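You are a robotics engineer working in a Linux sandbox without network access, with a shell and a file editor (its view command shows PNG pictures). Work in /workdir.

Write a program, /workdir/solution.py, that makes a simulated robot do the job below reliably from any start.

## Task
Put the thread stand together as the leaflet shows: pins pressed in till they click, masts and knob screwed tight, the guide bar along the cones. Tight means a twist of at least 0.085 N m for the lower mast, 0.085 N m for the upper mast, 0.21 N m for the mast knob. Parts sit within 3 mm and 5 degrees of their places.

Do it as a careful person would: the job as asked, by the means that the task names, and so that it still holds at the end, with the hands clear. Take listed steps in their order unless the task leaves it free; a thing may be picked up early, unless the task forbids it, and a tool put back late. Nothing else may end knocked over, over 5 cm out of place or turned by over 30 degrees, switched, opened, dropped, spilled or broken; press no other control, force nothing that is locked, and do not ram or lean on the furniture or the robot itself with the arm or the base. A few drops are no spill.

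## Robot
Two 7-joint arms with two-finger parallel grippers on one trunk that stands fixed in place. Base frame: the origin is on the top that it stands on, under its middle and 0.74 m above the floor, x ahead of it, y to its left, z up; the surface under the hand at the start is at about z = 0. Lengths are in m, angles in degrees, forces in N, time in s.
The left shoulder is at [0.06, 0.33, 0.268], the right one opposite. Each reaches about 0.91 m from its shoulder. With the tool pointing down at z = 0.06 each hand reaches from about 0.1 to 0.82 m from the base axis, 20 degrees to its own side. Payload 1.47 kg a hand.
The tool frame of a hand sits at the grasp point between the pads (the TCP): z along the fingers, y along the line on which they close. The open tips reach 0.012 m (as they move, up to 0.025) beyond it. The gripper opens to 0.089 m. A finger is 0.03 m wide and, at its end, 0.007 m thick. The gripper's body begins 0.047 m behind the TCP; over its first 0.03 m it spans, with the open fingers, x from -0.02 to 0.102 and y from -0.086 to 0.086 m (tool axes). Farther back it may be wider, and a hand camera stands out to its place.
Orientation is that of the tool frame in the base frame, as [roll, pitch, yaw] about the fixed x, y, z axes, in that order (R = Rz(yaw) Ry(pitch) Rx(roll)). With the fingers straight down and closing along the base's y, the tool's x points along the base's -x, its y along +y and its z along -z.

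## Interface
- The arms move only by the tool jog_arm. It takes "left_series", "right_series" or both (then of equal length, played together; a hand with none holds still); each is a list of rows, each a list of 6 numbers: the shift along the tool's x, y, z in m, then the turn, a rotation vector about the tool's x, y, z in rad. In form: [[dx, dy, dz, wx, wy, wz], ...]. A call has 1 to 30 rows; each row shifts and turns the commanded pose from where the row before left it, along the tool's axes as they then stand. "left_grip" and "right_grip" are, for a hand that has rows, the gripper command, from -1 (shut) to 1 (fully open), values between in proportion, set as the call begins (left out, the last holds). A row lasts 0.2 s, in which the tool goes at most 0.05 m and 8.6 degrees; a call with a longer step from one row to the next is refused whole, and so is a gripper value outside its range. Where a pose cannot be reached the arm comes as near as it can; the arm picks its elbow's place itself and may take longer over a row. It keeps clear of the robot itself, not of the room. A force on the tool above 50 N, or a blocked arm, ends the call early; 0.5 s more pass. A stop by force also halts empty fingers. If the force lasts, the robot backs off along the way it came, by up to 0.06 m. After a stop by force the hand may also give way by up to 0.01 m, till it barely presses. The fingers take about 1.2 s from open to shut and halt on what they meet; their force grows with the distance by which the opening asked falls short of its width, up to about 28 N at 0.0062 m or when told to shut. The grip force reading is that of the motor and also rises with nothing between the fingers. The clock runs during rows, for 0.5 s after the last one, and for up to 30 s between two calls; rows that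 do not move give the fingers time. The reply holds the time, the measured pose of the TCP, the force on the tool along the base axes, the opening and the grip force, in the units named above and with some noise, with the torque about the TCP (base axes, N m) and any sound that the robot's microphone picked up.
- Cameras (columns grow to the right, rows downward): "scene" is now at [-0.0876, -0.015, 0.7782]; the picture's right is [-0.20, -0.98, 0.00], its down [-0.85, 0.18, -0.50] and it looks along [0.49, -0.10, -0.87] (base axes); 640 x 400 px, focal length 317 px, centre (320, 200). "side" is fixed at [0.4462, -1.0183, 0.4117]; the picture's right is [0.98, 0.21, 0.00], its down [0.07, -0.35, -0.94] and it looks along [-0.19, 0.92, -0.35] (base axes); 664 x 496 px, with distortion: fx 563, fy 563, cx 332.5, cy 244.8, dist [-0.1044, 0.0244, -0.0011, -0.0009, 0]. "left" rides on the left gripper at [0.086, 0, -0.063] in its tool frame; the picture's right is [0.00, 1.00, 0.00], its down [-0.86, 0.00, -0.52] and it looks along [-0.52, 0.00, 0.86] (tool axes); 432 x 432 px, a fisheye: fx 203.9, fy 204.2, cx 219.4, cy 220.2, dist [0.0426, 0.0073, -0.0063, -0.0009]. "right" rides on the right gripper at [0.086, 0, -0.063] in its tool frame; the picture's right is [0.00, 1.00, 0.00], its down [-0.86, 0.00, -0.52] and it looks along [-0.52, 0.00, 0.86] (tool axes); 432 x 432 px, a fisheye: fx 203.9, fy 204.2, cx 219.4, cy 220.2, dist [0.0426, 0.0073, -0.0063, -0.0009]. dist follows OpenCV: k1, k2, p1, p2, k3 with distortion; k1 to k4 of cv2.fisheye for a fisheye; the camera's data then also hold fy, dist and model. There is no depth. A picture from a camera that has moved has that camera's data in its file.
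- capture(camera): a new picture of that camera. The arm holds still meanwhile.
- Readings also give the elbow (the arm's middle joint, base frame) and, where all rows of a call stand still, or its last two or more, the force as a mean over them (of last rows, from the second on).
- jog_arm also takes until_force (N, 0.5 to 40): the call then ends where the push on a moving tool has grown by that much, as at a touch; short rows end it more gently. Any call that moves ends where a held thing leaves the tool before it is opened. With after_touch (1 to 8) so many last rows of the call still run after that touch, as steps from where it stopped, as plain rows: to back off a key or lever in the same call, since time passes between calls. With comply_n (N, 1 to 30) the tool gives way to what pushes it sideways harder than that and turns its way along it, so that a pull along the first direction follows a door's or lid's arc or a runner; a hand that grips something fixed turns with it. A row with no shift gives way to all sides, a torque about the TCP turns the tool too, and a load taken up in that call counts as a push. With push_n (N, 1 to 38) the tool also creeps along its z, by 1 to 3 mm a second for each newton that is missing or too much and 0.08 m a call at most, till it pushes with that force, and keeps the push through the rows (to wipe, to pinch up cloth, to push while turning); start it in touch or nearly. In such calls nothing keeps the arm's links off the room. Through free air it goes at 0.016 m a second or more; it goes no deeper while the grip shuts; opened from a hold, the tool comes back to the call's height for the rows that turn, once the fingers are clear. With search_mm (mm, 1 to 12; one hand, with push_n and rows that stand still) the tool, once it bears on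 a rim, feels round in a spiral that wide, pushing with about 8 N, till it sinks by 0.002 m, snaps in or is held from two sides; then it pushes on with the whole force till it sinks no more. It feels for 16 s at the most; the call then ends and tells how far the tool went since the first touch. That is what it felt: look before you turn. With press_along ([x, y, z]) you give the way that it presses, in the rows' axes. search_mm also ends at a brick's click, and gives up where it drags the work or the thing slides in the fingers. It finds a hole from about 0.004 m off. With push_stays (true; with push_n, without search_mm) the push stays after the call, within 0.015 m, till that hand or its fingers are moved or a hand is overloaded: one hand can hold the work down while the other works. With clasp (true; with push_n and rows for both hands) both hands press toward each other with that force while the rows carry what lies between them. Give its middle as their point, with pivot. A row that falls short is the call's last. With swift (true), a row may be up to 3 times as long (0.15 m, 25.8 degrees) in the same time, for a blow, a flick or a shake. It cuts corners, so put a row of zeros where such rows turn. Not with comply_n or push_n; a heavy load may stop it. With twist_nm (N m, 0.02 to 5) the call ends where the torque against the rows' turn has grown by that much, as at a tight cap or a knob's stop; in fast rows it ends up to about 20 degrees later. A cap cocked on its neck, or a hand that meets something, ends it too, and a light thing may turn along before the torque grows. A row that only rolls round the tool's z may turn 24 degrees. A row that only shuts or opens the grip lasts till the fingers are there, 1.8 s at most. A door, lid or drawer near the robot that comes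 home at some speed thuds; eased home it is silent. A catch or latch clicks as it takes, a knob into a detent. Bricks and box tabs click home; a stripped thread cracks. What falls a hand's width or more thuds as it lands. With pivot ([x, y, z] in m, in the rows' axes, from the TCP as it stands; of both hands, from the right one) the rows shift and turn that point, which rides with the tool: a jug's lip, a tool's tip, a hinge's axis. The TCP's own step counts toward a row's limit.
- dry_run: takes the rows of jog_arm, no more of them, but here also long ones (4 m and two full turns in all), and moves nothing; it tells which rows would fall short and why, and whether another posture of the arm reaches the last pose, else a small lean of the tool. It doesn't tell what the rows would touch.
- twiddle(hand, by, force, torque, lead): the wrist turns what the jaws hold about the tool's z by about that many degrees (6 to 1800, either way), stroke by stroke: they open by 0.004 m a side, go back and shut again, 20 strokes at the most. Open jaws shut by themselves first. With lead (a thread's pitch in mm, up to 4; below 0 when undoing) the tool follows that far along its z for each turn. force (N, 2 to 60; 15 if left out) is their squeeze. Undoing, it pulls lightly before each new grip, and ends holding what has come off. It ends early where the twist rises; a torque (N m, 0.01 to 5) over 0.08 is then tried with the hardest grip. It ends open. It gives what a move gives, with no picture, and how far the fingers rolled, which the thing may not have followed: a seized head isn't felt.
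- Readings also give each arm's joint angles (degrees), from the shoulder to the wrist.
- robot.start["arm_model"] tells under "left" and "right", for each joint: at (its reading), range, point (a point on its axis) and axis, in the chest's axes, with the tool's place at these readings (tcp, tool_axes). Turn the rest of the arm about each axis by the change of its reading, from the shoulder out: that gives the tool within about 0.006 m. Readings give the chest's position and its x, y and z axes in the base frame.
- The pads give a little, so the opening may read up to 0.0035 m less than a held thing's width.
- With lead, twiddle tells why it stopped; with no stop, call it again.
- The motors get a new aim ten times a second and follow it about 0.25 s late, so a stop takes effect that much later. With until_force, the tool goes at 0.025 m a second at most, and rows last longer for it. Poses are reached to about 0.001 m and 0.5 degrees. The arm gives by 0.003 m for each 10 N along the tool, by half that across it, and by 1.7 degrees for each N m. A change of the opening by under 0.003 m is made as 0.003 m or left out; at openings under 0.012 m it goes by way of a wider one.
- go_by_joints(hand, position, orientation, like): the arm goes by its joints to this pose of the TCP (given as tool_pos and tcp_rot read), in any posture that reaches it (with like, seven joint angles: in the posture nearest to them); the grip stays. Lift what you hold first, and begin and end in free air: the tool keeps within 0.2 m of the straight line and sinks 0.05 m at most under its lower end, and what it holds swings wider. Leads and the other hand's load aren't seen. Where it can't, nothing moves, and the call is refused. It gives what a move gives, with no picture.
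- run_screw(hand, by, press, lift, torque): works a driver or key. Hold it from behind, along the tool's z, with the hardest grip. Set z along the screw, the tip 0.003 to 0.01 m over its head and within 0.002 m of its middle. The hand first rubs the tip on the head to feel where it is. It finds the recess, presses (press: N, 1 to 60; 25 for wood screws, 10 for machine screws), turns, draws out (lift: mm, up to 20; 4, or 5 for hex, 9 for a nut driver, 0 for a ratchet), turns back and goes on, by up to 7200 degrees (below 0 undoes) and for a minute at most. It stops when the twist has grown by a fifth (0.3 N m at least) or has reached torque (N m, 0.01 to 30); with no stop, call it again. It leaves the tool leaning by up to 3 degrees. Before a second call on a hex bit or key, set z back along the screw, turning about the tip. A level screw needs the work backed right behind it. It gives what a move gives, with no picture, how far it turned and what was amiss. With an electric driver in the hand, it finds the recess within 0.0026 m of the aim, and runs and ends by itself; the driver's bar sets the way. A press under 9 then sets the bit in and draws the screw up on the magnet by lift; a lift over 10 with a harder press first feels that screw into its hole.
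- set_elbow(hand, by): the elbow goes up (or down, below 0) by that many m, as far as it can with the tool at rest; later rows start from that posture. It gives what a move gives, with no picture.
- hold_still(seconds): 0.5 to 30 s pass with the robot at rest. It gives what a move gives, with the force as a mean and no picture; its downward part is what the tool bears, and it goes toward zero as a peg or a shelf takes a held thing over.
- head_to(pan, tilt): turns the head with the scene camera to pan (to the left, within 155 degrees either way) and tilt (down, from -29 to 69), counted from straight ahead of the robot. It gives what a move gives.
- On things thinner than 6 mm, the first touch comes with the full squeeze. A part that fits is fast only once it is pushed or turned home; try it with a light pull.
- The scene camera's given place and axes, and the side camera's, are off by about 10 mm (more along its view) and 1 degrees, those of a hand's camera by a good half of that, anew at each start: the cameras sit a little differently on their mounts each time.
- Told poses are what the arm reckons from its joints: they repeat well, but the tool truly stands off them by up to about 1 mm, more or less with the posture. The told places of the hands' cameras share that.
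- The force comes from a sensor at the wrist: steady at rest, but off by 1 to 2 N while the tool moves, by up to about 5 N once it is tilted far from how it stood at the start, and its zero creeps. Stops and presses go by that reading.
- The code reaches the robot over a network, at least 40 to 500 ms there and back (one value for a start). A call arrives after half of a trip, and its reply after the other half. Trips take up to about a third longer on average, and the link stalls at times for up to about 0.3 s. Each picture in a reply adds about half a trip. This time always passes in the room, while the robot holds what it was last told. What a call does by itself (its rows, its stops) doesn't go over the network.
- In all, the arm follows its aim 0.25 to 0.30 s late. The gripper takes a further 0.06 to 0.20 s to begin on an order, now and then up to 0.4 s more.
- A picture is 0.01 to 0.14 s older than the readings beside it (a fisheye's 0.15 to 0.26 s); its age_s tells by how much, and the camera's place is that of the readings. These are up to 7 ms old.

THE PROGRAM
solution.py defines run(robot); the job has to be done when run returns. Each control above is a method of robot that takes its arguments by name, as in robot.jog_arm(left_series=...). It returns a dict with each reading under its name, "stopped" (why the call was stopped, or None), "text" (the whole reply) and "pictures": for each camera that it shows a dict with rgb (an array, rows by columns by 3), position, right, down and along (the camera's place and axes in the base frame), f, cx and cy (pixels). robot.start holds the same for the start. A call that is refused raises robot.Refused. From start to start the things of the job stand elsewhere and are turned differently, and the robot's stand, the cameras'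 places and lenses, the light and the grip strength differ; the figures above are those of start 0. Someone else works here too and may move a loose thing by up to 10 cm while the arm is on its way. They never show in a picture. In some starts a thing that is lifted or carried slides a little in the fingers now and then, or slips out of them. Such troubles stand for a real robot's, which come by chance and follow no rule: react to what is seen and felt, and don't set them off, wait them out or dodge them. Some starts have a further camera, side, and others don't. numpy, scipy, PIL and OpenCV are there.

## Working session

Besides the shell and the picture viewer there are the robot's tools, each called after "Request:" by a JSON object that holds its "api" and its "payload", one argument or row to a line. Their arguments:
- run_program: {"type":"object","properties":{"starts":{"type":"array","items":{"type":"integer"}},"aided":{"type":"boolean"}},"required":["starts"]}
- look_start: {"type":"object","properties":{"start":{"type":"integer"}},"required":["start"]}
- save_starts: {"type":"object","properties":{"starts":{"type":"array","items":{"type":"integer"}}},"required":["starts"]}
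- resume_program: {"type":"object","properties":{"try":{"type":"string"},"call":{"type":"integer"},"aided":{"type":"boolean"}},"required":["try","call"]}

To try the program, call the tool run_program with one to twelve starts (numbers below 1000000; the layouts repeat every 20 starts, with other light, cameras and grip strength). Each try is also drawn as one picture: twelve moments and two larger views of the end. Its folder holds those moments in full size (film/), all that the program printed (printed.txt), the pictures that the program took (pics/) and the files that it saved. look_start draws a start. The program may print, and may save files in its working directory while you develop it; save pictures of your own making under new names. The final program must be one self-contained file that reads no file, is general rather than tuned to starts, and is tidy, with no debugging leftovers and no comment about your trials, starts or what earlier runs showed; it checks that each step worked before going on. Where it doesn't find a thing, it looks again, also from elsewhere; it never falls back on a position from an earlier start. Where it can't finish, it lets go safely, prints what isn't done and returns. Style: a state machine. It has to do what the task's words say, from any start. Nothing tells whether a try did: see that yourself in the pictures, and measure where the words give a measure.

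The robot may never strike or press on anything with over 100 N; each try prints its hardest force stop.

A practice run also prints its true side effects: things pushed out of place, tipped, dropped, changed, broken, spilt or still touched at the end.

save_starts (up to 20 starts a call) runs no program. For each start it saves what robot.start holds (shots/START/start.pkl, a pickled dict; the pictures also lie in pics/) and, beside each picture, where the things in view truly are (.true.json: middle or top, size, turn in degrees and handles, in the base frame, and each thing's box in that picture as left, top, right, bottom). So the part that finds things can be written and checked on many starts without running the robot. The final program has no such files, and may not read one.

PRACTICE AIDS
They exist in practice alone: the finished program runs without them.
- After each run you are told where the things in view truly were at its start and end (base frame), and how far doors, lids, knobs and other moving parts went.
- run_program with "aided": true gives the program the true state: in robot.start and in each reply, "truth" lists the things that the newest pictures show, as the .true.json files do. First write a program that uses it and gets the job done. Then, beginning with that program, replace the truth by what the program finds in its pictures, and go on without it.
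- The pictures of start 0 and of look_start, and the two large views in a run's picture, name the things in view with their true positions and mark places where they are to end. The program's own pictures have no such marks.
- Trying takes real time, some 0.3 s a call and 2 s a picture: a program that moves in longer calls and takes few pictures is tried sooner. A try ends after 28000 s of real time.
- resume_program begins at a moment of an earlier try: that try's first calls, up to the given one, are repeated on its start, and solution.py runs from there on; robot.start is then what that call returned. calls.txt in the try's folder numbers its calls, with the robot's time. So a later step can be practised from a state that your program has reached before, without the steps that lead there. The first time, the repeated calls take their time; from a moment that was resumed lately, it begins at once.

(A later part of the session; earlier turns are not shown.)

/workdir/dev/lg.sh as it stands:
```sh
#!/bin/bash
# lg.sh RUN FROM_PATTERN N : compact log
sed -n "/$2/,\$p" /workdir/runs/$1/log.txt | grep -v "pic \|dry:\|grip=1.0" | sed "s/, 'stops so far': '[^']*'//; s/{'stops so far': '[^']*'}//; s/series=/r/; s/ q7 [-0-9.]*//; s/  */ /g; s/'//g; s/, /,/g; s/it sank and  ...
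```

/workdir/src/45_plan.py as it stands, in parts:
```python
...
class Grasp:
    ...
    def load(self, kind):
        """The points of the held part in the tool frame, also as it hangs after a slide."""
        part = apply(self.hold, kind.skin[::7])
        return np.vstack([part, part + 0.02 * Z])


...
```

Request:
{"api": "run_program", "payload": {
  "starts": [8,0,6,9,12,17],
  "aided": true
}}

```text
start 8: the program ran to its end; ended at 1497 s after 813 calls; force stops 0; side effects: none; picture: runs/026_start8/film.png
truly, at the start (base frame, m): thread stand base middle [0.279, -0.146, 0.017], turned -56.0 degrees; cone holder middle [-0.076, 0.08, 0.018], turned 149.0 degrees; quilting thread cone middle [0.641, -0.251, 0.022], turned -66.0 degrees; cone holder middle [0.098, 0.057, 0.026], turned -56.0 degrees; quilting thread cone middle [0.649, -0.489, 0.022], turned 25.0 degrees; cone holder middle [0.131, -0.012, 0.026], turned -56.0 degrees; quilting thread cone middle [0.486, -0.245, 0.058], turned -56.0 degrees; stand pincushion middle [0.18, 0.034, 0.027], turned -97.0 degrees; guide bar middle [0.399, -0.416, 0.022], turned -56.0 degrees; cone pin middle [0.169, 0.184, 0.053], turned -56.0 degrees; cone pin middle [0.206, 0.13, 0.053], turned -56.0 degrees; cone pin middle [0.242, 0.077, 0.053], turned -56.0 degrees; lower mast middle [0.409, -0.306, 0.067], turned -56.0 degrees; upper mast middle [0.505, -0.447, 0.06], turned -56.0 degrees; mast knob middle [0.455, -0.377, 0.019], turned -56.0 degrees; thread stand leaflet middle [0.499, 0.03, 0.133], turned -59.0 degrees
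truly, at the end (base frame, m): thread stand base middle [0.279, -0.146, 0.017], turned -56.0 degrees; cone holder middle [0.298, -0.236, 0.041], turned -146.0 degrees; quilting thread cone middle [0.204, -0.095, 0.076], turned 162.0 degrees; cone holder middle [0.203, -0.095, 0.041], turned -73.0 degrees; quilting thread cone middle [0.25, -0.164, 0.076], turned -104.0 degrees; cone holder middle [0.25, -0.165, 0.041], turned -98.0 degrees; quilting thread cone middle [0.297, -0.235, 0.076], turned -47.0 degrees; stand pincushion middle [0.359, -0.192, 0.039], turned -94.0 degrees; guide bar middle [0.317, -0.121, 0.209], turned -56.0 degrees; cone pin middle [0.298, -0.236, 0.051], turned -22.0 degrees; cone pin middle [0.25, -0.166, 0.051], turned -85.0 degrees; cone pin middle [0.203, -0.096, 0.051], turned -70.0 degrees; lower mast middle [0.317, -0.121, 0.079], turned -20.0 degrees; upper mast middle [0.317, -0.121, 0.172], turned 4.0 degrees; mast knob middle [0.317, -0.121, 0.224], turned -30.0 degrees
The thread stand is together.
sim 1496 real 3898 cpu 196 rss 439 right holder/pick: part is not where it was; red cone/fit: the part does not go on; red cone/carry: the right arm fell short

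start 0: the program ran to its end; ended at 2345 s after 658 calls; force stops 0; side effects: none; picture: runs/026_start0/film.png
truly, at the start (base frame, m): thread stand base middle [0.253, -0.08, 0.017], turned -97.0 degrees; cone holder middle [0.216, 0.298, 0.026], turned 168.0 degrees; quilting thread cone middle [0.348, -0.398, 0.058], turned 82.0 degrees; cone holder middle [0.311, 0.224, 0.026], turned -171.0 degrees; quilting thread cone middle [0.428, -0.514, 0.022], turned 87.0 degrees; cone holder middle [0.389, 0.052, 0.023], turned -25.0 degrees; quilting thread cone middle [0.424, -0.206, 0.022], turned -34.0 degrees; stand pincushion middle [0.254, 0.099, 0.027], turned -133.0 degrees; guide bar middle [0.166, -0.361, 0.022], turned -97.0 degrees; cone pin middle [0.387, 0.242, 0.053], turned -97.0 degrees; cone pin middle [0.379, 0.177, 0.053], turned -97.0 degrees; cone pin middle [0.371, 0.113, 0.053], turned -97.0 degrees; lower mast middle [0.245, -0.285, 0.067], turned -97.0 degrees; upper mast middle [0.225, -0.454, 0.06], turned -97.0 degrees; mast knob middle [0.233, -0.339, 0.019], turned 171.0 degrees; thread stand leaflet middle [0.56, -0.139, 0.133], turned -94.0 degrees
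truly, at the end (base frame, m): thread stand base middle [0.253, -0.08, 0.017], turned -97.0 degrees; cone holder middle [0.208, -0.159, 0.041], turned 176.0 degrees; quilting thread cone middle [0.228, 0.008, 0.076], turned 165.0 degrees; cone holder middle [0.218, -0.075, 0.041], turned 139.0 degrees; quilting thread cone middle [0.217, -0.075, 0.076], turned 147.0 degrees; cone holder middle [0.228, 0.009, 0.041], turned -16.0 degrees; quilting thread cone middle [0.208, -0.159, 0.076], turned 22.0 degrees; stand pincushion middle [0.282, -0.166, 0.039], turned -160.0 degrees; guide bar middle [0.297, -0.084, 0.209], turned 109.0 degrees; cone pin middle [0.208, -0.16, 0.051], turned -102.0 degrees; cone pin middle [0.218, -0.075, 0.051], turned -133.0 degrees; cone pin middle [0.228, 0.009, 0.051], turned -119.0 degrees; lower mast middle [0.297, -0.085, 0.079], turned -57.0 degrees; upper mast middle [0.297, -0.085, 0.172], turned -15.0 degrees; mast knob middle [0.297, -0.085, 0.224], turned -177.0 degrees; cone board middle [0.253, -0.371, 0.011], turned -97.0 degrees
Not done: knob (parts keep leaving their places)
sim 2344 real 7258 cpu 195 rss 428 knob/fasten:  thread does not tighten

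start 6: the program ran to its end; ended at 1792 s after 3869 calls; force stops 0; side effects: none; picture: runs/026_start6/film.png
truly, at the start (base frame, m): thread stand base middle [0.26, -0.154, 0.017], turned -92.0 degrees; cone holder middle [0.109, 0.195, 0.018], turned 55.0 degrees; quilting thread cone middle [0.387, -0.427, 0.058], turned -6.0 degrees; cone holder middle [0.417, 0.087, 0.023], turned 9.0 degrees; quilting thread cone middle [0.434, -0.637, 0.022], turned 36.0 degrees; cone holder middle [0.219, 0.042, 0.026], turned -92.0 degrees; quilting thread cone middle [0.4, -0.348, 0.058], turned 115.0 degrees; stand pincushion middle [0.308, 0.034, 0.027], turned -133.0 degrees; guide bar middle [0.199, -0.443, 0.022], turned -92.0 degrees; cone pin middle [0.365, 0.178, 0.053], turned -92.0 degrees; cone pin middle [0.363, 0.113, 0.053], turned -92.0 degrees; cone pin middle [0.361, 0.048, 0.053], turned -92.0 degrees; lower mast middle [0.272, -0.36, 0.067], turned -92.0 degrees; upper mast middle [0.267, -0.529, 0.06], turned -92.0 degrees; mast knob middle [0.241, -0.609, 0.011], turned 11.0 degrees; thread stand leaflet middle [0.572, -0.144, 0.133], turned -90.0 degrees
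truly, at the end (base frame, m): thread stand base middle [0.261, -0.154, 0.017], turned -92.0 degrees; cone holder middle [0.224, -0.238, 0.041], turned 131.0 degrees; quilting thread cone middle [0.229, -0.068, 0.077], turned 71.0 degrees; cone holder middle [0.226, -0.153, 0.041], turned 13.0 degrees; quilting thread cone middle [0.226, -0.154, 0.077], turned 60.0 degrees; cone holder middle [0.228, -0.068, 0.041], turned -109.0 degrees; quilting thread cone middle [0.224, -0.24, 0.077], turned 81.0 degrees; stand pincushion middle [0.298, -0.238, 0.039], turned -149.0 degrees; guide bar middle [0.199, -0.443, 0.022], turned -92.0 degrees; cone pin middle [0.226, -0.153, 0.051], turned -108.0 degrees; cone pin middle [0.223, -0.238, 0.051], turned -125.0 degrees; cone pin middle [0.228, -0.068, 0.051], turned -107.0 degrees; lower mast middle [0.305, -0.155, 0.079], turned -47.0 degrees; upper mast middle [0.267, -0.529, 0.06], turned -92.0 degrees; mast knob middle [0.241, -0.609, 0.011], turned 11.0 degrees; cone board middle [0.287, -0.445, 0.011], turned -92.0 degrees
Not done: upper mast, guide bar, knob (there is no way to take the upper mast)
sim 1726 real 7918 cpu 474 rss 364 upper mast/plan: y to take the upper mast; upper mast/plan: y to take the upper mast; upper mast/plan: y to take the upper mast; upper mast/plan: y to take the upper mast; upper mast/plan: y to take the upper mast; upper mast/plan: y to take the upper mast; upper mast/plan: y to take the upper mast; upper mast/plan: y to take the upper mast

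start 9: the program ran to its end; ended at 1702 s after 601 calls; force stops 0; side effects: none; picture: runs/026_start9/film.png
truly, at the start (base frame, m): thread stand base middle [0.25, 0.034, 0.017], turned -84.0 degrees; cone holder middle [0.041, 0.431, 0.018], turned -82.0 degrees; quilting thread cone middle [0.396, -0.242, 0.058], turned -84.0 degrees; cone holder middle [0.221, 0.335, 0.026], turned 21.0 degrees; quilting thread cone middle [0.398, -0.445, 0.022], turned 8.0 degrees; cone holder middle [0.181, 0.223, 0.026], turned -84.0 degrees; quilting thread cone middle [0.386, -0.15, 0.058], turned -84.0 degrees; stand pincushion middle [0.255, 0.237, 0.027], turned -64.0 degrees; guide bar middle [0.229, -0.26, 0.022], turned -84.0 degrees; cone pin middle [0.307, 0.377, 0.053], turned -84.0 degrees; cone pin middle [0.314, 0.313, 0.053], turned -84.0 degrees; cone pin middle [0.321, 0.248, 0.053], turned -84.0 degrees; lower mast middle [0.289, -0.168, 0.067], turned -84.0 degrees; upper mast middle [0.308, -0.337, 0.06], turned -84.0 degrees; mast knob middle [0.28, -0.424, 0.011], turned -3.0 degrees; thread stand leaflet middle [0.507, 0.135, 0.133], turned -85.0 degrees
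truly, at the end (base frame, m): thread stand base middle [0.25, 0.034, 0.017], turned -84.0 degrees; cone holder middle [0.225, -0.054, 0.041], turned 177.0 degrees; quilting thread cone middle [0.207, 0.115, 0.076], turned -77.0 degrees; cone holder middle [0.215, 0.03, 0.041], turned -48.0 degrees; quilting thread cone middle [0.217, 0.029, 0.076], turned 168.0 degrees; cone holder middle [0.206, 0.115, 0.041], turned -106.0 degrees; quilting thread cone middle [0.226, -0.056, 0.076], turned -49.0 degrees; stand pincushion middle [0.298, -0.043, 0.039], turned -89.0 degrees; guide bar middle [0.294, 0.039, 0.209], turned 116.0 degrees; cone pin middle [0.215, 0.03, 0.051], turned -153.0 degrees; cone pin middle [0.224, -0.054, 0.051], turned -153.0 degrees; cone pin middle [0.206, 0.115, 0.051], turned -123.0 degrees; lower mast middle [0.294, 0.039, 0.079], turned -74.0 degrees; upper mast middle [0.294, 0.039, 0.172], turned -30.0 degrees; mast knob middle [0.294, 0.039, 0.224], turned 39.0 degrees; pin board middle [0.244, 0.305, 0.011], turned -84.0 degrees
Not done: knob (parts keep leaving their places)
sim 1702 real 4852 cpu 178 rss 407

start 12: the program ran to its end; ended at 1899 s after 4639 calls; force stops 0; side effects: none; picture: runs/026_start12/film.png
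truly, at the start (base frame, m): thread stand base middle [0.285, -0.159, 0.017], turned -93.0 degrees; cone holder middle [0.11, 0.233, 0.018], turned -75.0 degrees; quilting thread cone middle [0.463, -0.46, 0.05], turned 109.0 degrees; cone holder middle [0.334, 0.186, 0.026], turned 170.0 degrees; quilting thread cone middle [0.371, -0.654, 0.022], turned 7.0 degrees; cone holder middle [0.307, 0.014, 0.026], turned 172.0 degrees; quilting thread cone middle [0.416, -0.369, 0.058], turned 177.0 degrees; stand pincushion middle [0.444, 0.014, 0.023], turned -48.0 degrees; guide bar middle [0.217, -0.445, 0.022], turned -93.0 degrees; cone pin middle [0.397, 0.171, 0.053], turned -93.0 degrees; cone pin middle [0.394, 0.106, 0.053], turned -93.0 degrees; cone pin middle [0.391, 0.041, 0.053], turned -93.0 degrees; lower mast middle [0.291, -0.364, 0.067], turned -93.0 degrees; upper mast middle [0.282, -0.534, 0.06], turned -93.0 degrees; mast knob middle [0.277, -0.609, 0.011], turned 118.0 degrees; thread stand leaflet middle [0.595, -0.165, 0.133], turned -93.0 degrees
truly, at the end (base frame, m): thread stand base middle [0.285, -0.159, 0.017], turned -93.0 degrees; cone holder middle [0.246, -0.242, 0.041], turned -3.0 degrees; quilting thread cone middle [0.255, -0.072, 0.076], turned -177.0 degrees; cone holder middle [0.25, -0.156, 0.041], turned 154.0 degrees; quilting thread cone middle [0.25, -0.157, 0.076], turned 110.0 degrees; cone holder middle [0.254, -0.072, 0.041], turned 171.0 degrees; quilting thread cone middle [0.245, -0.243, 0.077], turned 172.0 degrees; stand pincushion middle [0.321, -0.243, 0.039], turned 51.0 degrees; guide bar middle [0.217, -0.445, 0.022], turned -93.0 degrees; cone pin middle [0.246, -0.242, 0.051], turned -129.0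 degrees; cone pin middle [0.25, -0.156, 0.051], turned -101.0 degrees; cone pin middle [0.255, -0.072, 0.051], turned -107.0 degrees; lower mast middle [0.33, -0.161, 0.079], turned -47.0 degrees; upper mast middle [0.282, -0.534, 0.06], turned -93.0 degrees; mast knob middle [0.277, -0.609, 0.011], turned 118.0 degrees; cone board middle [0.305, -0.45, 0.011], turned -93.0 degrees
Not done: upper mast, guide bar, knob (there is no way to take the upper mast)
sim 1837 real 8405 cpu 517 rss 361 pincushion/pick: part is not where it was; upper mast/plan: y to take the upper mast; upper mast/plan: y to take the upper mast; upper mast/plan: y to take the upper mast; upper mast/plan: y to take the upper mast; upper mast/plan: y to take the upper mast; upper mast/plan: y to take the upper mast; upper mast/plan: y to take the upper mast

start 17: the program ran to its end; ended at 1498 s after 591 calls; force stops 0; side effects: none; picture: runs/026_start17/film.png
truly, at the start (base frame, m): thread stand base middle [0.234, 0.044, 0.017], turned -90.0 degrees; cone holder middle [0.224, 0.472, 0.018], turned 91.0 degrees; quilting thread cone middle [0.324, -0.243, 0.058], turned 11.0 degrees; cone holder middle [0.2, 0.314, 0.026], turned -90.0 degrees; quilting thread cone middle [0.35, -0.353, 0.058], turned 37.0 degrees; cone holder middle [0.188, 0.239, 0.026], turned -90.0 degrees; quilting thread cone middle [0.347, -0.155, 0.058], turned -90.0 degrees; stand pincushion middle [0.265, 0.279, 0.027], turned -90.0 degrees; guide bar middle [0.179, -0.246, 0.022], turned -90.0 degrees; cone pin middle [0.331, 0.378, 0.053], turned -90.0 degrees; cone pin middle [0.33, 0.313, 0.053], turned -90.0 degrees; cone pin middle [0.33, 0.248, 0.053], turned -90.0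 degrees; lower mast middle [0.249, -0.161, 0.067], turned -90.0 degrees; upper mast middle [0.248, -0.331, 0.06], turned -90.0 degrees; mast knob middle [0.246, -0.273, 0.019], turned 151.0 degrees; thread stand leaflet middle [0.52, 0.121, 0.133], turned -88.0 degrees
truly, at the end (base frame, m): thread stand base middle [0.234, 0.044, 0.017], turned -90.0 degrees; cone holder middle [0.198, -0.042, 0.041], turned -14.0 degrees; quilting thread cone middle [0.199, 0.129, 0.076], turned 73.0 degrees; cone holder middle [0.199, 0.129, 0.041], turned -134.0 degrees; quilting thread cone middle [0.2, 0.044, 0.076], turned 113.0 degrees; cone holder middle [0.199, 0.044, 0.041], turned -120.0 degrees; quilting thread cone middle [0.198, -0.041, 0.076], turned -46.0 degrees; stand pincushion middle [0.272, -0.038, 0.039], turned -136.0 degrees; guide bar middle [0.279, 0.043, 0.209], turned -91.0 degrees; cone pin middle [0.198, -0.041, 0.051], turned -164.0 degrees; cone pin middle [0.199, 0.044, 0.051], turned 33.0 degrees; cone pin middle [0.199, 0.129, 0.051], turned -121.0 degrees; lower mast middle [0.279, 0.044, 0.079], turned -66.0 degrees; upper mast middle [0.279, 0.044, 0.172], turned -29.0 degrees; mast knob middle [0.279, 0.044, 0.224], turned 179.0 degrees; pin board middle [0.261, 0.314, 0.011], turned -90.0 degrees
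The thread stand is together.
sim 1498 real 3402 cpu 229 rss 505 middle pin/carry: DROP; knob/pick: the right arm fell short; knob/pick: the right arm fell short; knob/pick: the right arm fell short; knob/pick: the right arm fell short; knob/pick: the right arm fell short
```

```bash
cd /workdir; sed -n "/PLAN blue cone/,\$p" runs/026_start6/log.txt | cut -c1-250 | head -44 | tail -26; python3 dev/plans.py 026_start6 1000 4; python3 - <<'E'
import pickle
for n in (6,12):
    R=pickle.load(open(f'/workdir/runs/026_start{n}/rec.pkl','rb'))
    c=[c for k,c in R['ck'].items() if c['state']=='next'][-1]; r=c['readings']; print(r['clock'],c['out'],r['right_joint angles'],r['right_tool_pos'],r['left_joint angles'],r['left_tool_pos']); print([(a,b[:3,3].round(3)) for a,b,_ in c['loose']])
E
```

```text
 626.2    dry: right : row 3, 4, 5, 6, 7, 8, 9, 10, 11, 12, 13, 14, 15, 16, 17, 18, 19 (row 3: the arm would meet the robot's body; short by 0.0
 626.2    dry: right : row 3, 4, 5, 6, 7, 8, 9, 10, 11, 12, 13 (row 3: the arm would meet the robot's body; short by 0.043 m and 0.0 degrees; an
 626.2    dry: right : row 3, 4, 5, 6, 7, 8, 9 (row 3: the arm would meet the robot's body; short by 0.039 m and 0.0 degrees; another posture of
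 626.2    dry: right : row 3, 4, 5, 6, 7, 8, 9 (row 3: the arm would meet the robot's body; short by 0.039 m and 0.0 degrees; another posture of
 626.2    dry: right : row 3, 4, 5, 6, 7, 8, 9, 10, 11, 12, 13, 14, 15, 16, 17, 18, 19, 20, 21 (row 3: the arm would meet the robot's body; shor
 626.2    dry: right : row 3, 4, 5, 6, 7, 8, 9, 10, 11, 12 (row 3: the arm would meet the robot's body; short by 0.039 m and 0.0 degrees; anothe
 626.2    dry: right : row 3, 4, 5, 6, 7 (row 3: the arm would meet the robot's body; short by 0.039 m and 0.0 degrees; another posture of the a
 626.2    dry: right : row 3, 4, 5, 6, 7 (row 3: the arm would meet the robot's body; short by 0.039 m and 0.0 degrees; another posture of the a
 626.2    dry: right : row 3, 4, 5, 6, 7 (row 3: the arm would meet the robot's body; short by 0.039 m and 0.0 degrees; another posture of the a
 626.2    dry: right : row 3, 4, 5, 6, 7 (row 3: the arm would meet the robot's body; short by 0.039 m and 0.0 degrees; another posture of the a
 626.2    dry: right : row 3, 4, 5, 6, 7, 8, 9 (row 3: the arm would meet the robot's body; short by 0.039 m and 0.0 degrees; another posture of
 626.2    dry: right : row 3, 4, 5, 6, 7, 8, 9 (row 3: the arm would meet the robot's body; short by 0.039 m and 0.0 degrees; another posture of
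 626.2    dry: right : row 3, 4, 5, 6, 7 (row 3: the arm would meet the robot's body; short by 0.039 m and 0.0 degrees; another posture of the a
 626.2    dry: right : row 3, 4, 5, 6, 7 (row 3: the arm would meet the robot's body; short by 0.039 m and 0.0 degrees; another posture of the a
 626.2    dry: right : row 3, 4, 5, 6, 7 (row 3: the arm would meet the robot's body; short by 0.039 m and 0.0 degrees; another posture of the a
 626.2    dry: right : row 3, 4, 5, 6, 7 (row 3: the arm would meet the robot's body; short by 0.039 m and 0.0 degrees; another posture of the a
 626.2    dry: right : row 3, 4, 5, 6, 7, 8, 9, 10, 11, 12, 13, 14, 15, 16, 17, 18, 19, 20, 21 (row 3: the arm would meet the robot's body; shor
 626.2    dry: right : row 3, 4, 5, 6, 7, 8, 9, 10, 11, 12, 13 (row 3: the arm would meet the robot's body; short by 0.039 m and 0.0 degrees; an
 626.2    dry: right : row 3, 4, 5, 6, 7, 8, 9, 10, 11, 12, 13, 14, 15, 16, 17, 18, 19, 20, 21 (row 3: the arm would meet the robot's body; shor
 626.2    dry: right : row 3, 4, 5, 6, 7, 8, 9, 10, 11, 12 (row 3: the arm would meet the robot's body; short by 0.039 m and 0.0 degrees; anothe
 626.2    dry: right : row 3, 4, 5, 6, 7, 8 (row 3: the arm would meet the robot's body; short by 0.043 m and 0.0 degrees; another posture of th
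 626.2    dry: right : row 3, 4, 5, 6, 7, 8 (row 3: the arm would meet the robot's body; short by 0.043 m and 0.0 degrees; another posture of th
 626.2    dry: right : row 3, 4, 5, 6, 7, 8 (row 3: the arm would meet the robot's body; short by 0.039 m and 0.0 degrees; another posture of th
 626.2    dry: right : row 3, 4, 5, 6, 7, 8 (row 3: the arm would meet the robot's body; short by 0.039 m and 0.0 degrees; another posture of th
 626.2    dry: right : row 3, 4, 5, 6, 7, 8 (row 3: the arm would meet the robot's body; short by 0.043 m and 0.0 degrees; another posture of th
 626.2    dry: right : row 3, 4, 5, 6, 7, 8 (row 3: the arm would meet the robot's body; short by 0.043 m and 0.0 degrees; another posture of th
699.5 ['left'] [78.4, -36.9, 58.3, 162.3, -8.5, 93.5, 151.6] [0.0923, -0.2181, 0.1764] [-45.1, -19.7, 116.4, 121.5, 34.0, 33.2, -26.9] [0.2149, -0.2069, 0.1711]
[('guide bar', array([ 0.198, -0.443,  0.018])), ('upper mast', array([ 0.266, -0.529,  0.008])), ('knob', array([ 0.241, -0.61 ,  0.   ]))]
729.6 ['left'] [136.4, 19.1, -10.4, 155.3, 144.6, -70.8, 5.1] [0.1562, -0.199, 0.1738] [10.0, 24.4, 64.7, 118.7, -34.7, 34.4, 16.8] [0.2387, -0.2115, 0.1707]
[('guide bar', array([ 0.215, -0.445,  0.018])), ('upper mast', array([ 0.281, -0.533,  0.008])), ('knob', array([ 0.275, -0.609,  0.   ]))]Traceback (most recent call last):
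  File "/workdir/dev/plans.py", line 17, in <module>
    job,R=restore(sys.argv[1],clock=float(sys.argv[2])); show(job,int(sys.argv[3]) if len(sys.argv)>3 else 4)
                                                         ~~~~^^^^^^^^^^^^^^^^^^^^^^^^^^^^^^^^^^^^^^^^^^^^^^^^
  File "/workdir/dev/plans.py", line 3, in show
    T=job.table; print('part',job.part.kind.name,job.part.centre,'top bearing',round(bearing(job.part.pose[:3,2])),'tilt',round(job.part.tilt),'base',T.base[:2,3],round(bearing(T.base[:3,0])))
                              ^^^^^^^^^^^^^
AttributeError: 'NoneType' object has no attribute 'kind'
```

```bash
cd /workdir && sed -n "/PLAN yellow cone/,\$p" runs/026_start6/log.txt | grep -v "pic \|fit:" | cut -c1-230 | sed 's/row [0-9, ]* (//' | uniq -f1 | awk '/dry:/{n++; if(n>7)next} {print}' | head -50; python3 - <<'E'
import pickle
for n,a,b in ((6,560,640),(12,600,670)):
    R=pickle.load(open(f'/workdir/runs/026_start{n}/rec.pkl','rb'))
    for c,l,r in R['joints']:
        if a<c<b: print(n,c,r)
E
```

```text
 575.4 PLAN yellow cone call 230
 586.4    GBJ [15.0, -56.7, -41.0, 128.8, -33.8, 98.2, 38.7] -> [-55.1, -35.0, 0.1, 131.4, 0.0, 83.6, 0.1]
 586.4     go_ r position=3 like=7 orientation=3 -> [232.1, -575.5, 330.1] F [-1.3, 1.3, 0.3] w 0.0889 q7 0.1  
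 586.4   plan right lean 76 slant 20 roll -16->-56 w 46.3 cost 0.59 cpu 0.6
 586.4 PICK yellow cone call 234
 591.1     jog r series=13 grip=0.44 -> [460.6, -674.7, 90.5] F [-1.9, 1.4, -0.5] w 0.064 q7 13.0  
 595.9     jog r force=6.0 series=14 -> [448.0, -658.8, 28.0] F [-2.1, 1.5, -0.8] w 0.064 q7 13.4  
 598.0     jog r series=1 grip=-1.0 -> [448.8, -658.6, 28.2] F [-2.4, 2.0, -0.3] w 0.0437 q7 13.8  
 600.1     jog r force=10.0 series=7 -> [449.3, -658.7, 43.4] F [-1.9, 1.2, -1.9] w 0.0437 q7 13.8  foot 44.5
 600.1 CARRY yellow cone call 240
 611.4 FIT yellow cone call 243
 615.1     jog r force=3.0 series=13 -> [216.3, -151.2, 160.4] F [-0.7, 1.6, 1.1] w 0.0437 q7 146.5  foot 84.6
 619.2     jog r force=6.0 series=16 -> [217.2, -152.0, 101.4] F [-0.6, 1.8, 2.8] w 0.0437 q7 172.0 {'stopped': 'right): touch'} foot 25.7
 619.2 CHECK yellow cone call 245
 620.5     jog r series=1 grip=0.44 -> [217.2, -152.0, 101.4] F [-0.6, 1.6, 3.0] w 0.0637 q7 172.0  foot 25.7
 622.0 NEXT yellow cone call 248
 622.0 PLAN blue cone call 248
 622.0    dry: right : row 2: the arm would meet the robot's body; short by 0.025 m and 0.0 degrees; another posture of
 622.0    dry: right : row 2: the arm would meet the robot's body; short by 0.025 m and 0.0 degrees; another posture of th
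 622.0    dry: right : row 2: the arm would meet the robot's body; short by 0.025 m and 0.0 degrees; another posture of
 626.2    dry: right : row 3: the arm would meet the robot's body; short by 0.043 m and 0.0 degrees; another posture of
 626.2    dry: right : row 3: the arm would meet the robot's body; short by 0.039 m and 0.0 degrees; another posture of th
 626.2    dry: right : row 3: the arm would meet the robot's body; shor
 626.2    dry: right : row 3: the arm would meet the robot's body; short by 0.039 m and 0.0 degrees; an
 626.2   plan left lean 20 slant 20 roll 20->-3 w 49.8 cost 0.77 cpu 16.6
 626.2 PICK blue cone call 394
 673.3     jog l series=30 grip=0.52 -> [377.8, -326.5, 151.4] F [-0.1, 0.1, 0.3] w 0.0675 q7 2.3  
 681.0     jog l force=6.0 series=17 -> [398.5, -345.2, 70.3] F [0.1, 0.4, 0.3] w 0.0675 q7 2.4  
 683.1     jog l series=1 grip=-1.0 -> [398.6, -345.7, 70.6] F [0.3, 0.1, 0.4] w 0.0469 q7 2.1  
 685.3     jog l force=10.0 series=7 -> [398.8, -345.5, 85.3] F [0.0, 0.2, -0.8] w 0.0469 q7 2.3  foot 23.0
 685.3 CARRY blue cone call 401
 688.6 FIT blue cone call 403
 692.4     jog l force=3.0 series=13 -> [222.1, -236.1, 146.2] F [0.2, 0.1, -0.5] w 0.0469 q7 -30.2  foot 85.4
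 696.5     jog l force=6.0 series=16 -> [222.7, -236.5, 89.3] F [-0.1, -0.1, 0.7] w 0.0469 q7 -37.8 {'stopped': 'left): touch'} foot 28.5
 696.5 CHECK blue cone call 405
 697.8     jog l series=1 grip=0.52 -> [221.7, -236.2, 89.1] F [0.1, 0.3, 0.1] w 0.0679 q7 -37.7  foot 28.3
 699.5 NEXT blue cone call 408
 699.5 PLAN upper mast call 408
 706.5   SETBACK there is no way to take the upper mast
 706.5 RECOVER upper mast call 608
 706.5 FIND upper mast call 608
 805.7   found upper mast 0.68 at [266.2, -529.0, 59.5] tilt 0 ERR [-0.8, 0.0, -0.5] truetilt 0
 805.7 PLAN upper mast call 777
 805.7   SETBACK there is no way to take the upper mast
 805.7 RECOVER upper mast call 979
 805.7 FIND upper mast call 979
 909.2   found upper mast 0.59 at [271.6, -571.9, 16.1] tilt 93 ERR [4.6, -42.9, -43.9] truetilt 0
 909.2 PLAN upper mast call 1104
 909.2   SETBACK there is no way to take the upper mast
 909.2 RECOVER upper mast call 1132
6 560.3 [43.8, -27.7, 13.6, 151.4, 6.4, 56.7, -66.0]
6 565.9 [0.0, 8.5, -40.7, 120.1, 7.1, 53.7, -105.3]
6 570.7 [7.0, 9.4, -48.0, 120.0, 8.7, 53.8, -6.6]
6 575.4 [22.5, 15.1, -65.2, 119.3, 16.5, 55.5, 88.0]
6 584.1 [15.0, -56.7, -41.0, 128.8, -33.8, 98.2, 38.7]
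6 591.1 [-46.6, 34.9, 5.0, 89.8, 1.9, 74.3, 13.0]
6 592.4 [-48.0, 36.7, 6.8, 90.6, 0.9, 72.7, 13.6]
6 595.9 [-47.6, 37.9, 6.4, 96.3, 1.0, 65.9, 13.4]
6 598.0 [-47.3, 37.8, 6.3, 96.4, 0.8, 65.7, 13.8]
6 600.1 [-47.3, 36.3, 6.3, 96.1, 1.0, 67.4, 13.8]
6 608.0 [4.8, -64.5, 78.1, 160.6, -25.5, 31.7, 105.6]
6 611.4 [68.7, -40.8, 46.4, 173.0, -43.1, 75.3, 132.8]
6 615.1 [61.8, -25.9, 51.8, 171.6, -48.0, 73.2, 146.5]
6 619.2 [48.4, 5.0, 58.5, 166.5, -64.4, 83.9, 172.0]
6 620.5 [48.4, 5.0, 58.5, 166.5, -64.4, 83.9, 172.0]
6 622.0 [55.9, 6.3, 65.5, 160.6, -50.7, 90.4, 170.7]
6 624.3 [48.3, -8.0, 66.2, 157.7, -51.7, 84.4, 154.7]
6 626.2 [78.5, -37.0, 58.3, 162.4, -8.4, 93.5, 151.6]
12 603.5 [-9.5, 0.3, -37.0, 127.6, 0.5, 52.2, -100.5]
12 608.2 [-10.2, 0.2, -36.1, 127.6, 0.1, 52.1, 0.1]
12 612.9 [-10.9, 0.4, -35.5, 127.5, 0.1, 52.2, 99.8]
12 622.1 [-5.6, -44.6, -32.8, 129.9, -22.1, 89.7, 25.0]
12 628.3 [-53.2, 23.8, 0.5, 107.0, 9.9, 66.8, 23.3]
12 629.6 [-52.7, 24.9, 0.6, 109.3, 10.3, 63.5, 23.1]
12 632.9 [-53.8, 27.6, 2.8, 113.8, 10.2, 56.2, 23.2]
12 635.1 [-53.8, 27.6, 2.8, 113.8, 10.1, 56.1, 23.0]
12 637.2 [-53.7, 25.8, 2.6, 113.7, 10.0, 58.1, 23.3]
12 644.6 [105.8, 18.2, -2.8, 162.9, 105.1, -75.0, 0.9]
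12 646.1 [109.9, 19.1, 2.8, 166.3, 113.4, -74.7, 5.6]
12 650.0 [112.4, 33.0, 1.7, 163.9, 111.3, -70.1, 16.7]
12 654.6 [138.7, 52.1, -16.2, 156.3, 119.8, -49.7, 16.4]
12 655.9 [138.6, 52.0, -16.1, 156.2, 120.0, -49.9, 16.1]
12 657.4 [138.5, 44.4, -7.5, 151.3, 131.7, -61.4, 7.8]
```

```bash
cd /workdir && dev/lg.sh 026_start9 EXPERIMENT 75 190; echo; sed -n "/EXPERIMENT/,\$p" runs/026_start0/log.txt | grep "skew\|SETBACK\|twi\|plan " | cut -c1-210 | head -30
```

```text
 824.2 EXPERIMENT turn bar 8
 828.0 jog r force=6 r14 -> [295.7,42.2,225.8] F [0.4,-0.5,0.4] w 0.0384 
 829.4 jog r r1 grip=-1.0 -> [295.3,42.0,224.7] F [-0.7,-0.8,0.1] w 0.02 
 835.2 jog r r1 grip=-0.15 -> [295.6,42.1,225.1] F [0.3,-0.4,-0.1] w 0.0384 
 836.6 NEXT guide bar call 306
 836.6 FIND knob call 306
 850.5 found knob 0.66 at [280.1,-423.6,10.5] tilt 0 ERR [0.1,0.4,-0.5] truetilt 0
 850.5 PLAN knob call 315
 850.5 plan right lean 0 slant 0 roll 39->39 w 29.9 cost 0.11 cpu 0.4
 850.5 PICK knob call 316
 859.8 jog r r24 grip=0.08 -> [280.6,-423.3,73.8] F [0.2,-0.8,0.3] w 0.048 
 859.8 fit: knob 0.63 at [279.9,-423.5,10.5] tilt 0 ERR [-0.1,0.5,-0.5] truetilt 0 moved [-0.2,0.1,-0.0] 
 859.8 fit: knob 0.63 at [279.9,-423.4,10.5] tilt 0 ERR [-0.1,0.6,-0.5] truetilt 0 moved [-0.1,0.1,-0.0] 
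 863.3 jog r force=6.0 r9 -> [280.7,-423.7,25.4] F [0.5,-0.7,-0.1] w 0.048 
 864.7 jog r r1 grip=-1.0 -> [280.7,-423.7,25.5] F [0.2,-0.7,0.4] w 0.0296 
 866.7 jog r force=10.0 r7 -> [280.9,-423.4,40.7] F [0.4,-0.7,0.0] w 0.0296 foot 15.3
 866.7 CARRY knob call 322
 871.6 fit: knob 0.78 at [295.3,39.1,274.2] tilt 0 ERR [-0.7,-0.9,0.2] truetilt 0 moved [0.1,-0.5,0.8] 
 871.6 FIT knob call 324
 875.0 jog r force=3.0 r14 -> [294.6,39.4,241.7] F [-0.5,-0.7,0.6] w 0.0296 {stopped: row 13 (right): touch} foot 219.1
 876.2 jog r force=6.0 r3 -> [294.8,39.7,241.6] F [-3.1,-2.7,1.5] w 0.0296 {stopped: row 3 (right): touch} foot 219.0
 876.2 FASTEN knob call 326
 942.5 twi r by=1800 force=25 torque=0.27 lead=1 -> [294.6,38.8,238.5] F [0.5,-0.9,-0.1] w 0.0428 {fingers roll: 1130.0,strokes: 7} 
 943.3 jog r r1 -> [294.6,38.8,238.5] F [0.6,-1.2,0.0] w 0.0428 
1007.6 twi r by=1800 force=25 torque=0.27 lead=1 -> [294.5,38.7,237.9] F [0.7,-0.6,0.3] w 0.0436 {fingers roll: 880.0,strokes: 6} 
1008.4 jog r r1 -> [294.4,38.7,237.8] F [0.8,-0.7,0.4] w 0.0436 
1034.3 twi r by=1800 force=25 torque=0.27 lead=1 -> [293.3,39.4,238.5] F [0.7,-0.4,0.0] w 0.0436 {stopped: the twist at the wrist rose to the torque asked for,fingers roll: 133.0,strokes: 3}
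1034.3 CHECK knob call 331
1035.7 jog r r1 grip=0.08 -> [293.3,39.4,238.5] F [0.7,-0.4,0.3] w 0.0476 
1037.1 fit: knob 0.73 at [294.8,38.6,224.5] tilt 0 ERR [0.8,-0.4,0.5] truetilt 0 moved [-0.2,0.3,1.0] 
1037.1 NEXT knob call 334
1037.1 REVIEW call 334
1048.8 fit: pincushion 0.61 at [297.8,-43.2,39.2] tilt 0 ERR [-0.2,-0.2,0.2] truetilt 0 moved [-0.9,0.5,0.2] 
1048.8 fit: red cone 0.64 at [208.1,115.2,76.7] tilt 0 ERR [1.1,0.2,0.7] truetilt 0 moved [1.5,0.7,1.2] 
1048.8 fit: yellow cone 0.70 at [216.8,29.6,76.5] tilt 0 ERR [-0.2,0.6,0.5] truetilt 0 moved [1.3,-0.3,1.0] 
1048.8 fit: blue cone 0.92 at [224.7,-55.2,76.0] tilt 0 ERR [-1.3,0.8,-0.0] truetilt 0 moved [0.3,-0.6,0.5] 
1048.8 fit: guide bar 0.69 at [294.4,38.4,210.0] tilt 0 ERR [0.4,-0.6,1.0] truetilt 0 moved [-0.6,0.1,1.0] skew -29.9
1048.8 NEXT call 343
1048.8 FIND knob call 343
1060.6 fit: knob 0.74 at [294.3,38.8,224.1] tilt 0 ERR [0.3,-0.2,0.1] truetilt 0 moved [-0.8,0.4,0.6] 
1060.6 found knob 0.63 at [294.3,38.8,224.1] tilt 0 ERR [0.3,-0.2,0.1] truetilt 0
1060.6 PLAN knob call 352
1060.6 plan right lean 0 slant 0 roll 68->68 w 30.0 cost 0.10 cpu 0.1
1060.6 PICK knob call 353
1073.0 jog r r27 grip=0.08 -> [294.6,38.1,286.5] F [0.4,-0.7,-0.1] w 0.0476 
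1076.5 jog r force=6.0 r10 -> [295.1,38.9,232.1] F [0.5,-0.6,0.8] w 0.0476 
1077.9 jog r r1 grip=-1.0 -> [294.9,38.8,232.2] F [-1.0,-1.3,0.7] w 0.0296 
1077.9 FASTEN knob call 357
1077.9 EASE knob call 357
1104.8 twi r by=-240 force=25 torque=1.0 lead=-1 -> [293.9,38.3,238.7] F [0.7,-0.4,0.2] w 0.0644 {fingers roll: -240.0,strokes: 2} foot 220.2
1106.2 jog r r1 grip=0.08 -> [293.9,38.3,238.7] F [0.7,-0.7,0.3] w 0.0484 foot 220.2
1107.7 NEXT knob call 360
1107.7 FIND guide bar call 360
1119.7 fit: guide bar 0.76 at [294.4,38.9,210.4] tilt 0 ERR [-0.6,-0.1,0.4] truetilt 0 moved [-0.7,0.6,1.4] skew -25.7
1119.7 found guide bar 0.68 at [294.4,38.9,210.4] tilt 0 ERR [-0.6,-0.1,0.4] truetilt 0
1119.7 PLAN guide bar call 369
1135.1 GBJ [-2.8,-45.7,-33.9,129.8,-23.5,90.2,26.5] -> [-54.7,-34.7,-0.1,131.2,-0.2,83.7,0.0]
1135.1 go_ r position=3 like=7 orientation=3 -> [232.5,-576.2,329.8] F [0.4,-0.4,0.6] w 0.0884 
1135.1 plan left lean 0 slant 0 roll -8->-36 w 20.0 cost 1.42 cpu 0.1
1135.1 PICK guide bar call 373
1140.9 jog l r22 grip=-0.15 -> [274.5,69.2,268.5] F [-0.2,0.5,-0.5] w 0.038 
1143.9 jog l force=6.0 r8 -> [275.3,69.8,223.9] F [-0.2,0.5,-0.5] w 0.038 
1145.3 jog l r1 grip=-1.0 -> [275.7,70.0,224.0] F [1.4,1.2,-0.3] w 0.02 
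1145.3 FASTEN guide bar call 377
1150.0 jog l r20 -> [291.2,74.8,223.9] F [-0.1,1.3,-0.4] w 0.02 foot 206.3
1150.0 CHECK guide bar call 378
1151.2 jog l r1 grip=-0.15 -> [291.2,74.8,223.9] F [-0.4,0.5,-0.4] w 0.038 foot 206.3
1152.6 fit: guide bar 0.73 at [295.5,38.8,211.3] tilt 0 ERR [0.5,-0.2,1.3] truetilt 0 moved [0.4,0.4,2.3] skew -0.1
1152.6 NEXT guide bar call 381
1152.6 FIND knob call 381
1166.2 fit: knob 0.78 at [295.3,38.9,224.5] tilt 0 ERR [1.3,-0.1,0.5] truetilt 0 moved [0.3,0.6,1.0] 
1166.2 found knob 0.70 at [295.3,38.9,224.5] tilt 0 ERR [1.3,-0.1,0.5] truetilt 0
1166.2 PLAN knob call 390
1175.9 plan right lean 0 slant 0 roll 39->39 w 30.0 cost 0.10 cpu 0.2
1175.9 PICK knob call 393

 965.4   plan right lean 0 slant 0 roll 17->23 w 29.9 cost 0.11 cpu 0.5
1060.5     twi r by=1800 force=25 torque=0.27 lead=1 -> [296.9, -85.0, 244.0] F [0.9, 0.5, 1.1] w 0.0439 q7 132.9 {'fingers roll': '1070.0', 'strokes': '7'} 
1127.1     twi r by=1800 force=25 torque=0.27 lead=1 -> [297.5, -85.6, 242.3] F [1.3, 0.3, 1.2] w 0.0439 q7 171.6 {'fingers roll': '950.0', 'strokes': '6'} 
1154.7     twi r by=1800 force=25 torque=0.27 lead=1 -> [297.7, -84.6, 242.6] F [1.1, 0.1, 1.2] w 0.0432 q7 106.4 {'stopped': 'the twist at the wrist rose to the torque asked for', 'fingers roll': '149.0', 'str
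1172.3    fit: guide bar 0.78 at [297.8, -83.8, 209.7] tilt 1 ERR [-0.2, 0.2, 0.7] truetilt 0 moved [0.2, 0.7, 0.7] skew -40.6
1186.4   plan right lean 0 slant 0 roll 68->68 w 30.0 cost 0.17 cpu 0.2
1229.7     twi r by=-240 force=25 torque=1.0 lead=-1 -> [297.4, -85.4, 245.1] F [1.1, 0.1, 1.3] w 0.0446 q7 -105.8 {'fingers roll': '-240.0', 'strokes': '3'} foot 214.4
1246.8    fit: guide bar 0.74 at [298.4, -85.9, 211.6] tilt 1 ERR [0.4, 0.1, 1.6] truetilt 0 moved [0.8, -1.4, 2.6] skew 79.9
1246.8   plan right lean 0 slant 1 roll -46->42 w 20.0 cost 1.42 cpu 0.1
1273.8    fit: guide bar 0.75 at [298.3, -84.8, 210.8] tilt 0 ERR [0.3, -0.8, 0.8] truetilt 0 moved [0.7, -0.3, 1.8] skew -1.5
1289.5   plan right lean 0 slant 0 roll 38->38 w 30.0 cost 0.10 cpu 0.1
1375.7     twi r by=1800 force=25 torque=0.27 lead=1 -> [297.0, -84.9, 232.5] F [1.3, 0.3, 1.8] w 0.0439 q7 144.5 {'fingers roll': '1100.0', 'strokes': '7'} 
1441.5     twi r by=1800 force=25 torque=0.27 lead=1 -> [297.3, -84.5, 230.8] F [1.1, 0.3, 1.4] w 0.0432 q7 175.9 {'fingers roll': '940.0', 'strokes': '6'} 
1507.3     twi r by=1800 force=25 torque=0.27 lead=1 -> [297.6, -85.5, 231.1] F [1.3, 0.2, 1.6] w 0.0439 q7 175.8 {'fingers roll': '900.0', 'strokes': '6'} 
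1572.8     twi r by=1800 force=25 torque=0.27 lead=1 -> [297.4, -84.5, 232.9] F [1.2, 0.1, 1.5] w 0.0432 q7 175.1 {'fingers roll': '900.0', 'strokes': '6'} 
1640.4     twi r by=1800 force=25 torque=0.27 lead=1 -> [297.5, -84.0, 232.4] F [1.0, 0.5, 1.0] w 0.0432 q7 174.3 {'fingers roll': '900.0', 'strokes': '6'} 
1641.4   SETBACK the thread does not tighten
1680.0   plan right lean 0 slant 0 roll 38->38 w 30.0 cost 0.10 cpu 0.1
1712.6     twi r by=1800 force=25 torque=0.27 lead=1 -> [297.7, -84.9, 238.4] F [1.0, 0.1, 1.3] w 0.0439 q7 32.8 {'stopped': 'the twist at the wrist rose to the torque asked for', 'fingers roll': '80.0', 'strok
1731.1    fit: guide bar 0.78 at [297.4, -84.2, 210.1] tilt 0 ERR [0.4, -0.2, 1.1] truetilt 0 moved [-0.2, 0.3, 1.1] skew -43.9
1755.4   plan left lean 0 slant 0 roll 9->9 w 29.9 cost 0.10 cpu 0.2
1808.6     twi l by=-240 force=25 torque=1.0 lead=-1 -> [298.6, -84.9, 238.7] F [-0.2, -0.3, 1.4] w 0.0652 q7 79.0 {'fingers roll': '-240.0', 'strokes': '5'} foot 220.0
1838.4    fit: guide bar 0.81 at [297.1, -85.0, 210.8] tilt 0 ERR [0.1, -0.0, 0.8] truetilt 0 moved [-0.6, -0.5, 1.8] skew 13.4
1838.4   plan right lean 0 slant 0 roll 27->42 w 20.0 cost 1.42 cpu 0.1
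1869.0    fit: guide bar 0.70 at [297.4, -85.6, 210.5] tilt 0 ERR [0.4, -0.6, 0.5] truetilt 0 moved [-0.2, -1.1, 1.5] skew -0.3
1884.5   plan right lean 0 slant 0 roll 38->38 w 30.0 cost 0.10 cpu 0.1
1927.7     twi r by=1800 force=25 torque=0.27 lead=1 -> [297.6, -85.1, 234.3] F [1.1, 0.1, 1.1] w 0.0648 q7 90.3 {'stopped': 'the twist at the wrist rose to the torque asked for', 'fingers roll': '179.0', 'stro
1944.8    fit: guide bar 0.77 at [297.5, -84.4, 209.9] tilt 1 ERR [0.5, -0.4, 0.9] truetilt 0 moved [-0.1, 0.1, 0.9] skew -35.6
1958.7   plan right lean 0 slant 0 roll 68->68 w 30.0 cost 0.10 cpu 0.1
2018.6     twi r by=-240 force=25 torque=1.0 lead=-1 -> [296.7, -85.7, 238.3] F [1.1, -0.2, 1.4] w 0.0652 q7 -116.8 {'fingers roll': '-240.0', 'strokes': '5'} foot 219.0
```

```bash
cd /workdir && sed -n "/^1175.9 PICK knob/,\$p" runs/026_start9/log.txt | grep "skew\|SETBACK\|twi\|grip=-1" | sed "s/the twist at the wrist rose to the torque asked for/TIGHT/; s/force=25//; s/F \[[^]]*\]//; s/ERR.*skew/skew/"| cut -c1-190 | head -20; echo; for r in runs/02[2356]_start*; do echo -n "$r "; sed -n "/PICK knob/,\$p" $r/log.txt | grep "twi\|guide bar.*skew" | head -5 | sed "s/.*twi.*-> \[[^,]*,[^,]*, \([0-9.]*\)\].* w \([0-9.]*\).*fingers roll': '\([-0-9]*\).*/z\1 w\2 r\3;/; s/.*skew/skew/" | tr '\n' ' '; grep -c EXPERIMENT $r/log.txt; done | grep " z"; grep -n "def tip_reach" -A3 src/40_arm.py; python3 -c "
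import numpy as np
for o in (.02,.03,.036,.044,.065): print(o,np.sqrt(0.055 ** 2 - (o / 2 - 0.009) ** 2) - 0.030)"
```

```text
1187.3     jog r series=1 grip=-1.0 -> [294.9, 39.3, 233.5]  w 0.0293 q7 -46.2  
1206.3     twi r by=1800  torque=0.27 lead=1 -> [294.6, 38.4, 233.5]  w 0.0424 q7 91.8 {'stopped': 'TIGHT', 'fingers roll': '204.0', 'strokes': '3'} 
1220.3    fit: guide bar 0.68 at [294.2, 38.2, 210.1] tilt 1 skew -21.3
1255.1     jog r series=1 grip=-1.0 -> [294.5, 38.3, 244.0]  w 0.0296 q7 -54.7  
1276.2     twi r by=-240  torque=1.0 lead=-1 -> [294.2, 38.5, 244.5]  w 0.0439 q7 -114.9 {'fingers roll': '-240.0', 'strokes': '3'} foot 214.1
1290.5    fit: guide bar 0.75 at [294.3, 38.9, 210.7] tilt 0 skew -81.0
1307.8     jog r series=1 grip=-1.0 -> [259.4, 40.4, 224.3]  w 0.02 q7 60.8  
1315.7    fit: guide bar 0.72 at [294.3, 39.1, 210.4] tilt 0 skew 1.2
1342.8     jog r series=1 grip=-1.0 -> [294.5, 38.8, 232.0]  w 0.0293 q7 -40.0  
1367.3     twi r by=1800  torque=0.27 lead=1 -> [294.1, 39.0, 231.4]  w 0.0657 q7 104.0 {'stopped': 'TIGHT', 'fingers roll': '193.0', 'strokes': '3'} 
1381.6    fit: guide bar 0.65 at [294.2, 38.3, 209.7] tilt 0 skew -22.4
1409.3     jog r series=1 grip=-1.0 -> [294.0, 38.6, 244.4]  w 0.0296 q7 -54.9  
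1430.4     twi r by=-240  torque=1.0 lead=-1 -> [294.3, 38.8, 245.1]  w 0.0439 q7 -114.7 {'fingers roll': '-240.0', 'strokes': '3'} foot 214.7
1444.9    fit: guide bar 0.75 at [294.5, 38.8, 210.9] tilt 0 skew -82.4
1462.3     jog r series=1 grip=-1.0 -> [258.5, 39.6, 224.7]  w 0.02 q7 58.5  
1470.0    fit: guide bar 0.71 at [294.3, 39.4, 210.4] tilt 0 skew 1.3
1497.6     jog r series=1 grip=-1.0 -> [293.9, 38.9, 231.9]  w 0.0293 q7 -40.1  
1521.8     twi r by=1800  torque=0.27 lead=1 -> [294.0, 39.2, 231.5]  w 0.0657 q7 104.0 {'stopped': 'TIGHT', 'fingers roll': '193.0', 'strokes': '3'} 
1536.1    fit: guide bar 0.65 at [294.3, 38.1, 209.9] tilt 0 skew -22.8
1564.5     jog r series=1 grip=-1.0 -> [294.1, 38.8, 243.8]  w 0.0296 q7 -69.3  

runs/023_start11 z243.1 w0.0428 r1160; z240.9 w0.0436 r900; z240.6 w0.0428 r109; 0
runs/023_start15 z242.0 w0.044 r1170; z238.0 w0.044 r900; z238.6 w0.044 r115; 0
runs/023_start2 z242.9 w0.0444 r1140; z240.3 w0.0444 r900; z239.9 w0.044 r144; 0
runs/023_start3 z243.6 w0.0439 r1090; z241.2 w0.0437 r940; z241.1 w0.0437 r140; 0
runs/023_start4 z242.5 w0.044 r1160; z240.3 w0.044 r900; z240.2 w0.0436 r108; 0
runs/023_start7 z243.4 w0.044 r1140; z240.6 w0.044 r900; z240.6 w0.0435 r134; 0
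runs/025_start0 z244.0 w0.0439 r1070; z242.6 w0.0439 r950; z242.7 w0.0432 r138; skew -39.1 z244.6 w0.0446 r-240; 1
runs/025_start1 z242.2 w0.0435 r1150; z238.8 w0.0435 r900; z241.8 w0.0432 r93; skew 23.9 z233.4 w0.0443 r-240; 1
runs/025_start15 z239.5 w0.044 r1170; z238.2 w0.044 r900; z241.1 w0.0437 r116; skew -17.0 z239.6 w0.0652 r-240; 1
runs/025_start19 z245.6 w0.0429 r1060; z243.5 w0.044 r900; z243.4 w0.0432 r211; skew 25.9 z240.1 w0.0883 r-240; 1
runs/025_start5 z241.9 w0.044 r1160; z239.5 w0.0435 r900; z241.2 w0.044 r119; skew -39.6 z244.5 w0.0448 r-240; 1
runs/026_start0 z244.0 w0.0439 r1070; z242.3 w0.0439 r950; z242.6 w0.0432 r149; skew -40.6 z245.1 w0.0446 r-240; 1
runs/026_start17 z244.9 w0.0449 r1120; z242.8 w0.0449 r910; z245.0 w0.0449 r117; skew 0.1 0
runs/026_start8 z242.5 w0.044 r1170; z239.8 w0.044 r900; z241.2 w0.044 r84; skew 0.0 0
runs/026_start9 z238.5 w0.0428 r1130; z237.9 w0.0436 r880; z238.5 w0.0436 r133; skew -29.9 z238.7 w0.0644 r-240; 1
34:def tip_reach(opening):
35-    """How far the finger tips lie beyond the TCP."""
36-    return float(np.sqrt(0.055 ** 2 - (opening / 2 - 0.009) ** 2) - 0.030)
37-
0.02 0.024990908339470076
0.03 0.02467174773134658
0.036 0.024258639865002145
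0.044 0.023441556863549554
0.065 0.019726753362752328
```

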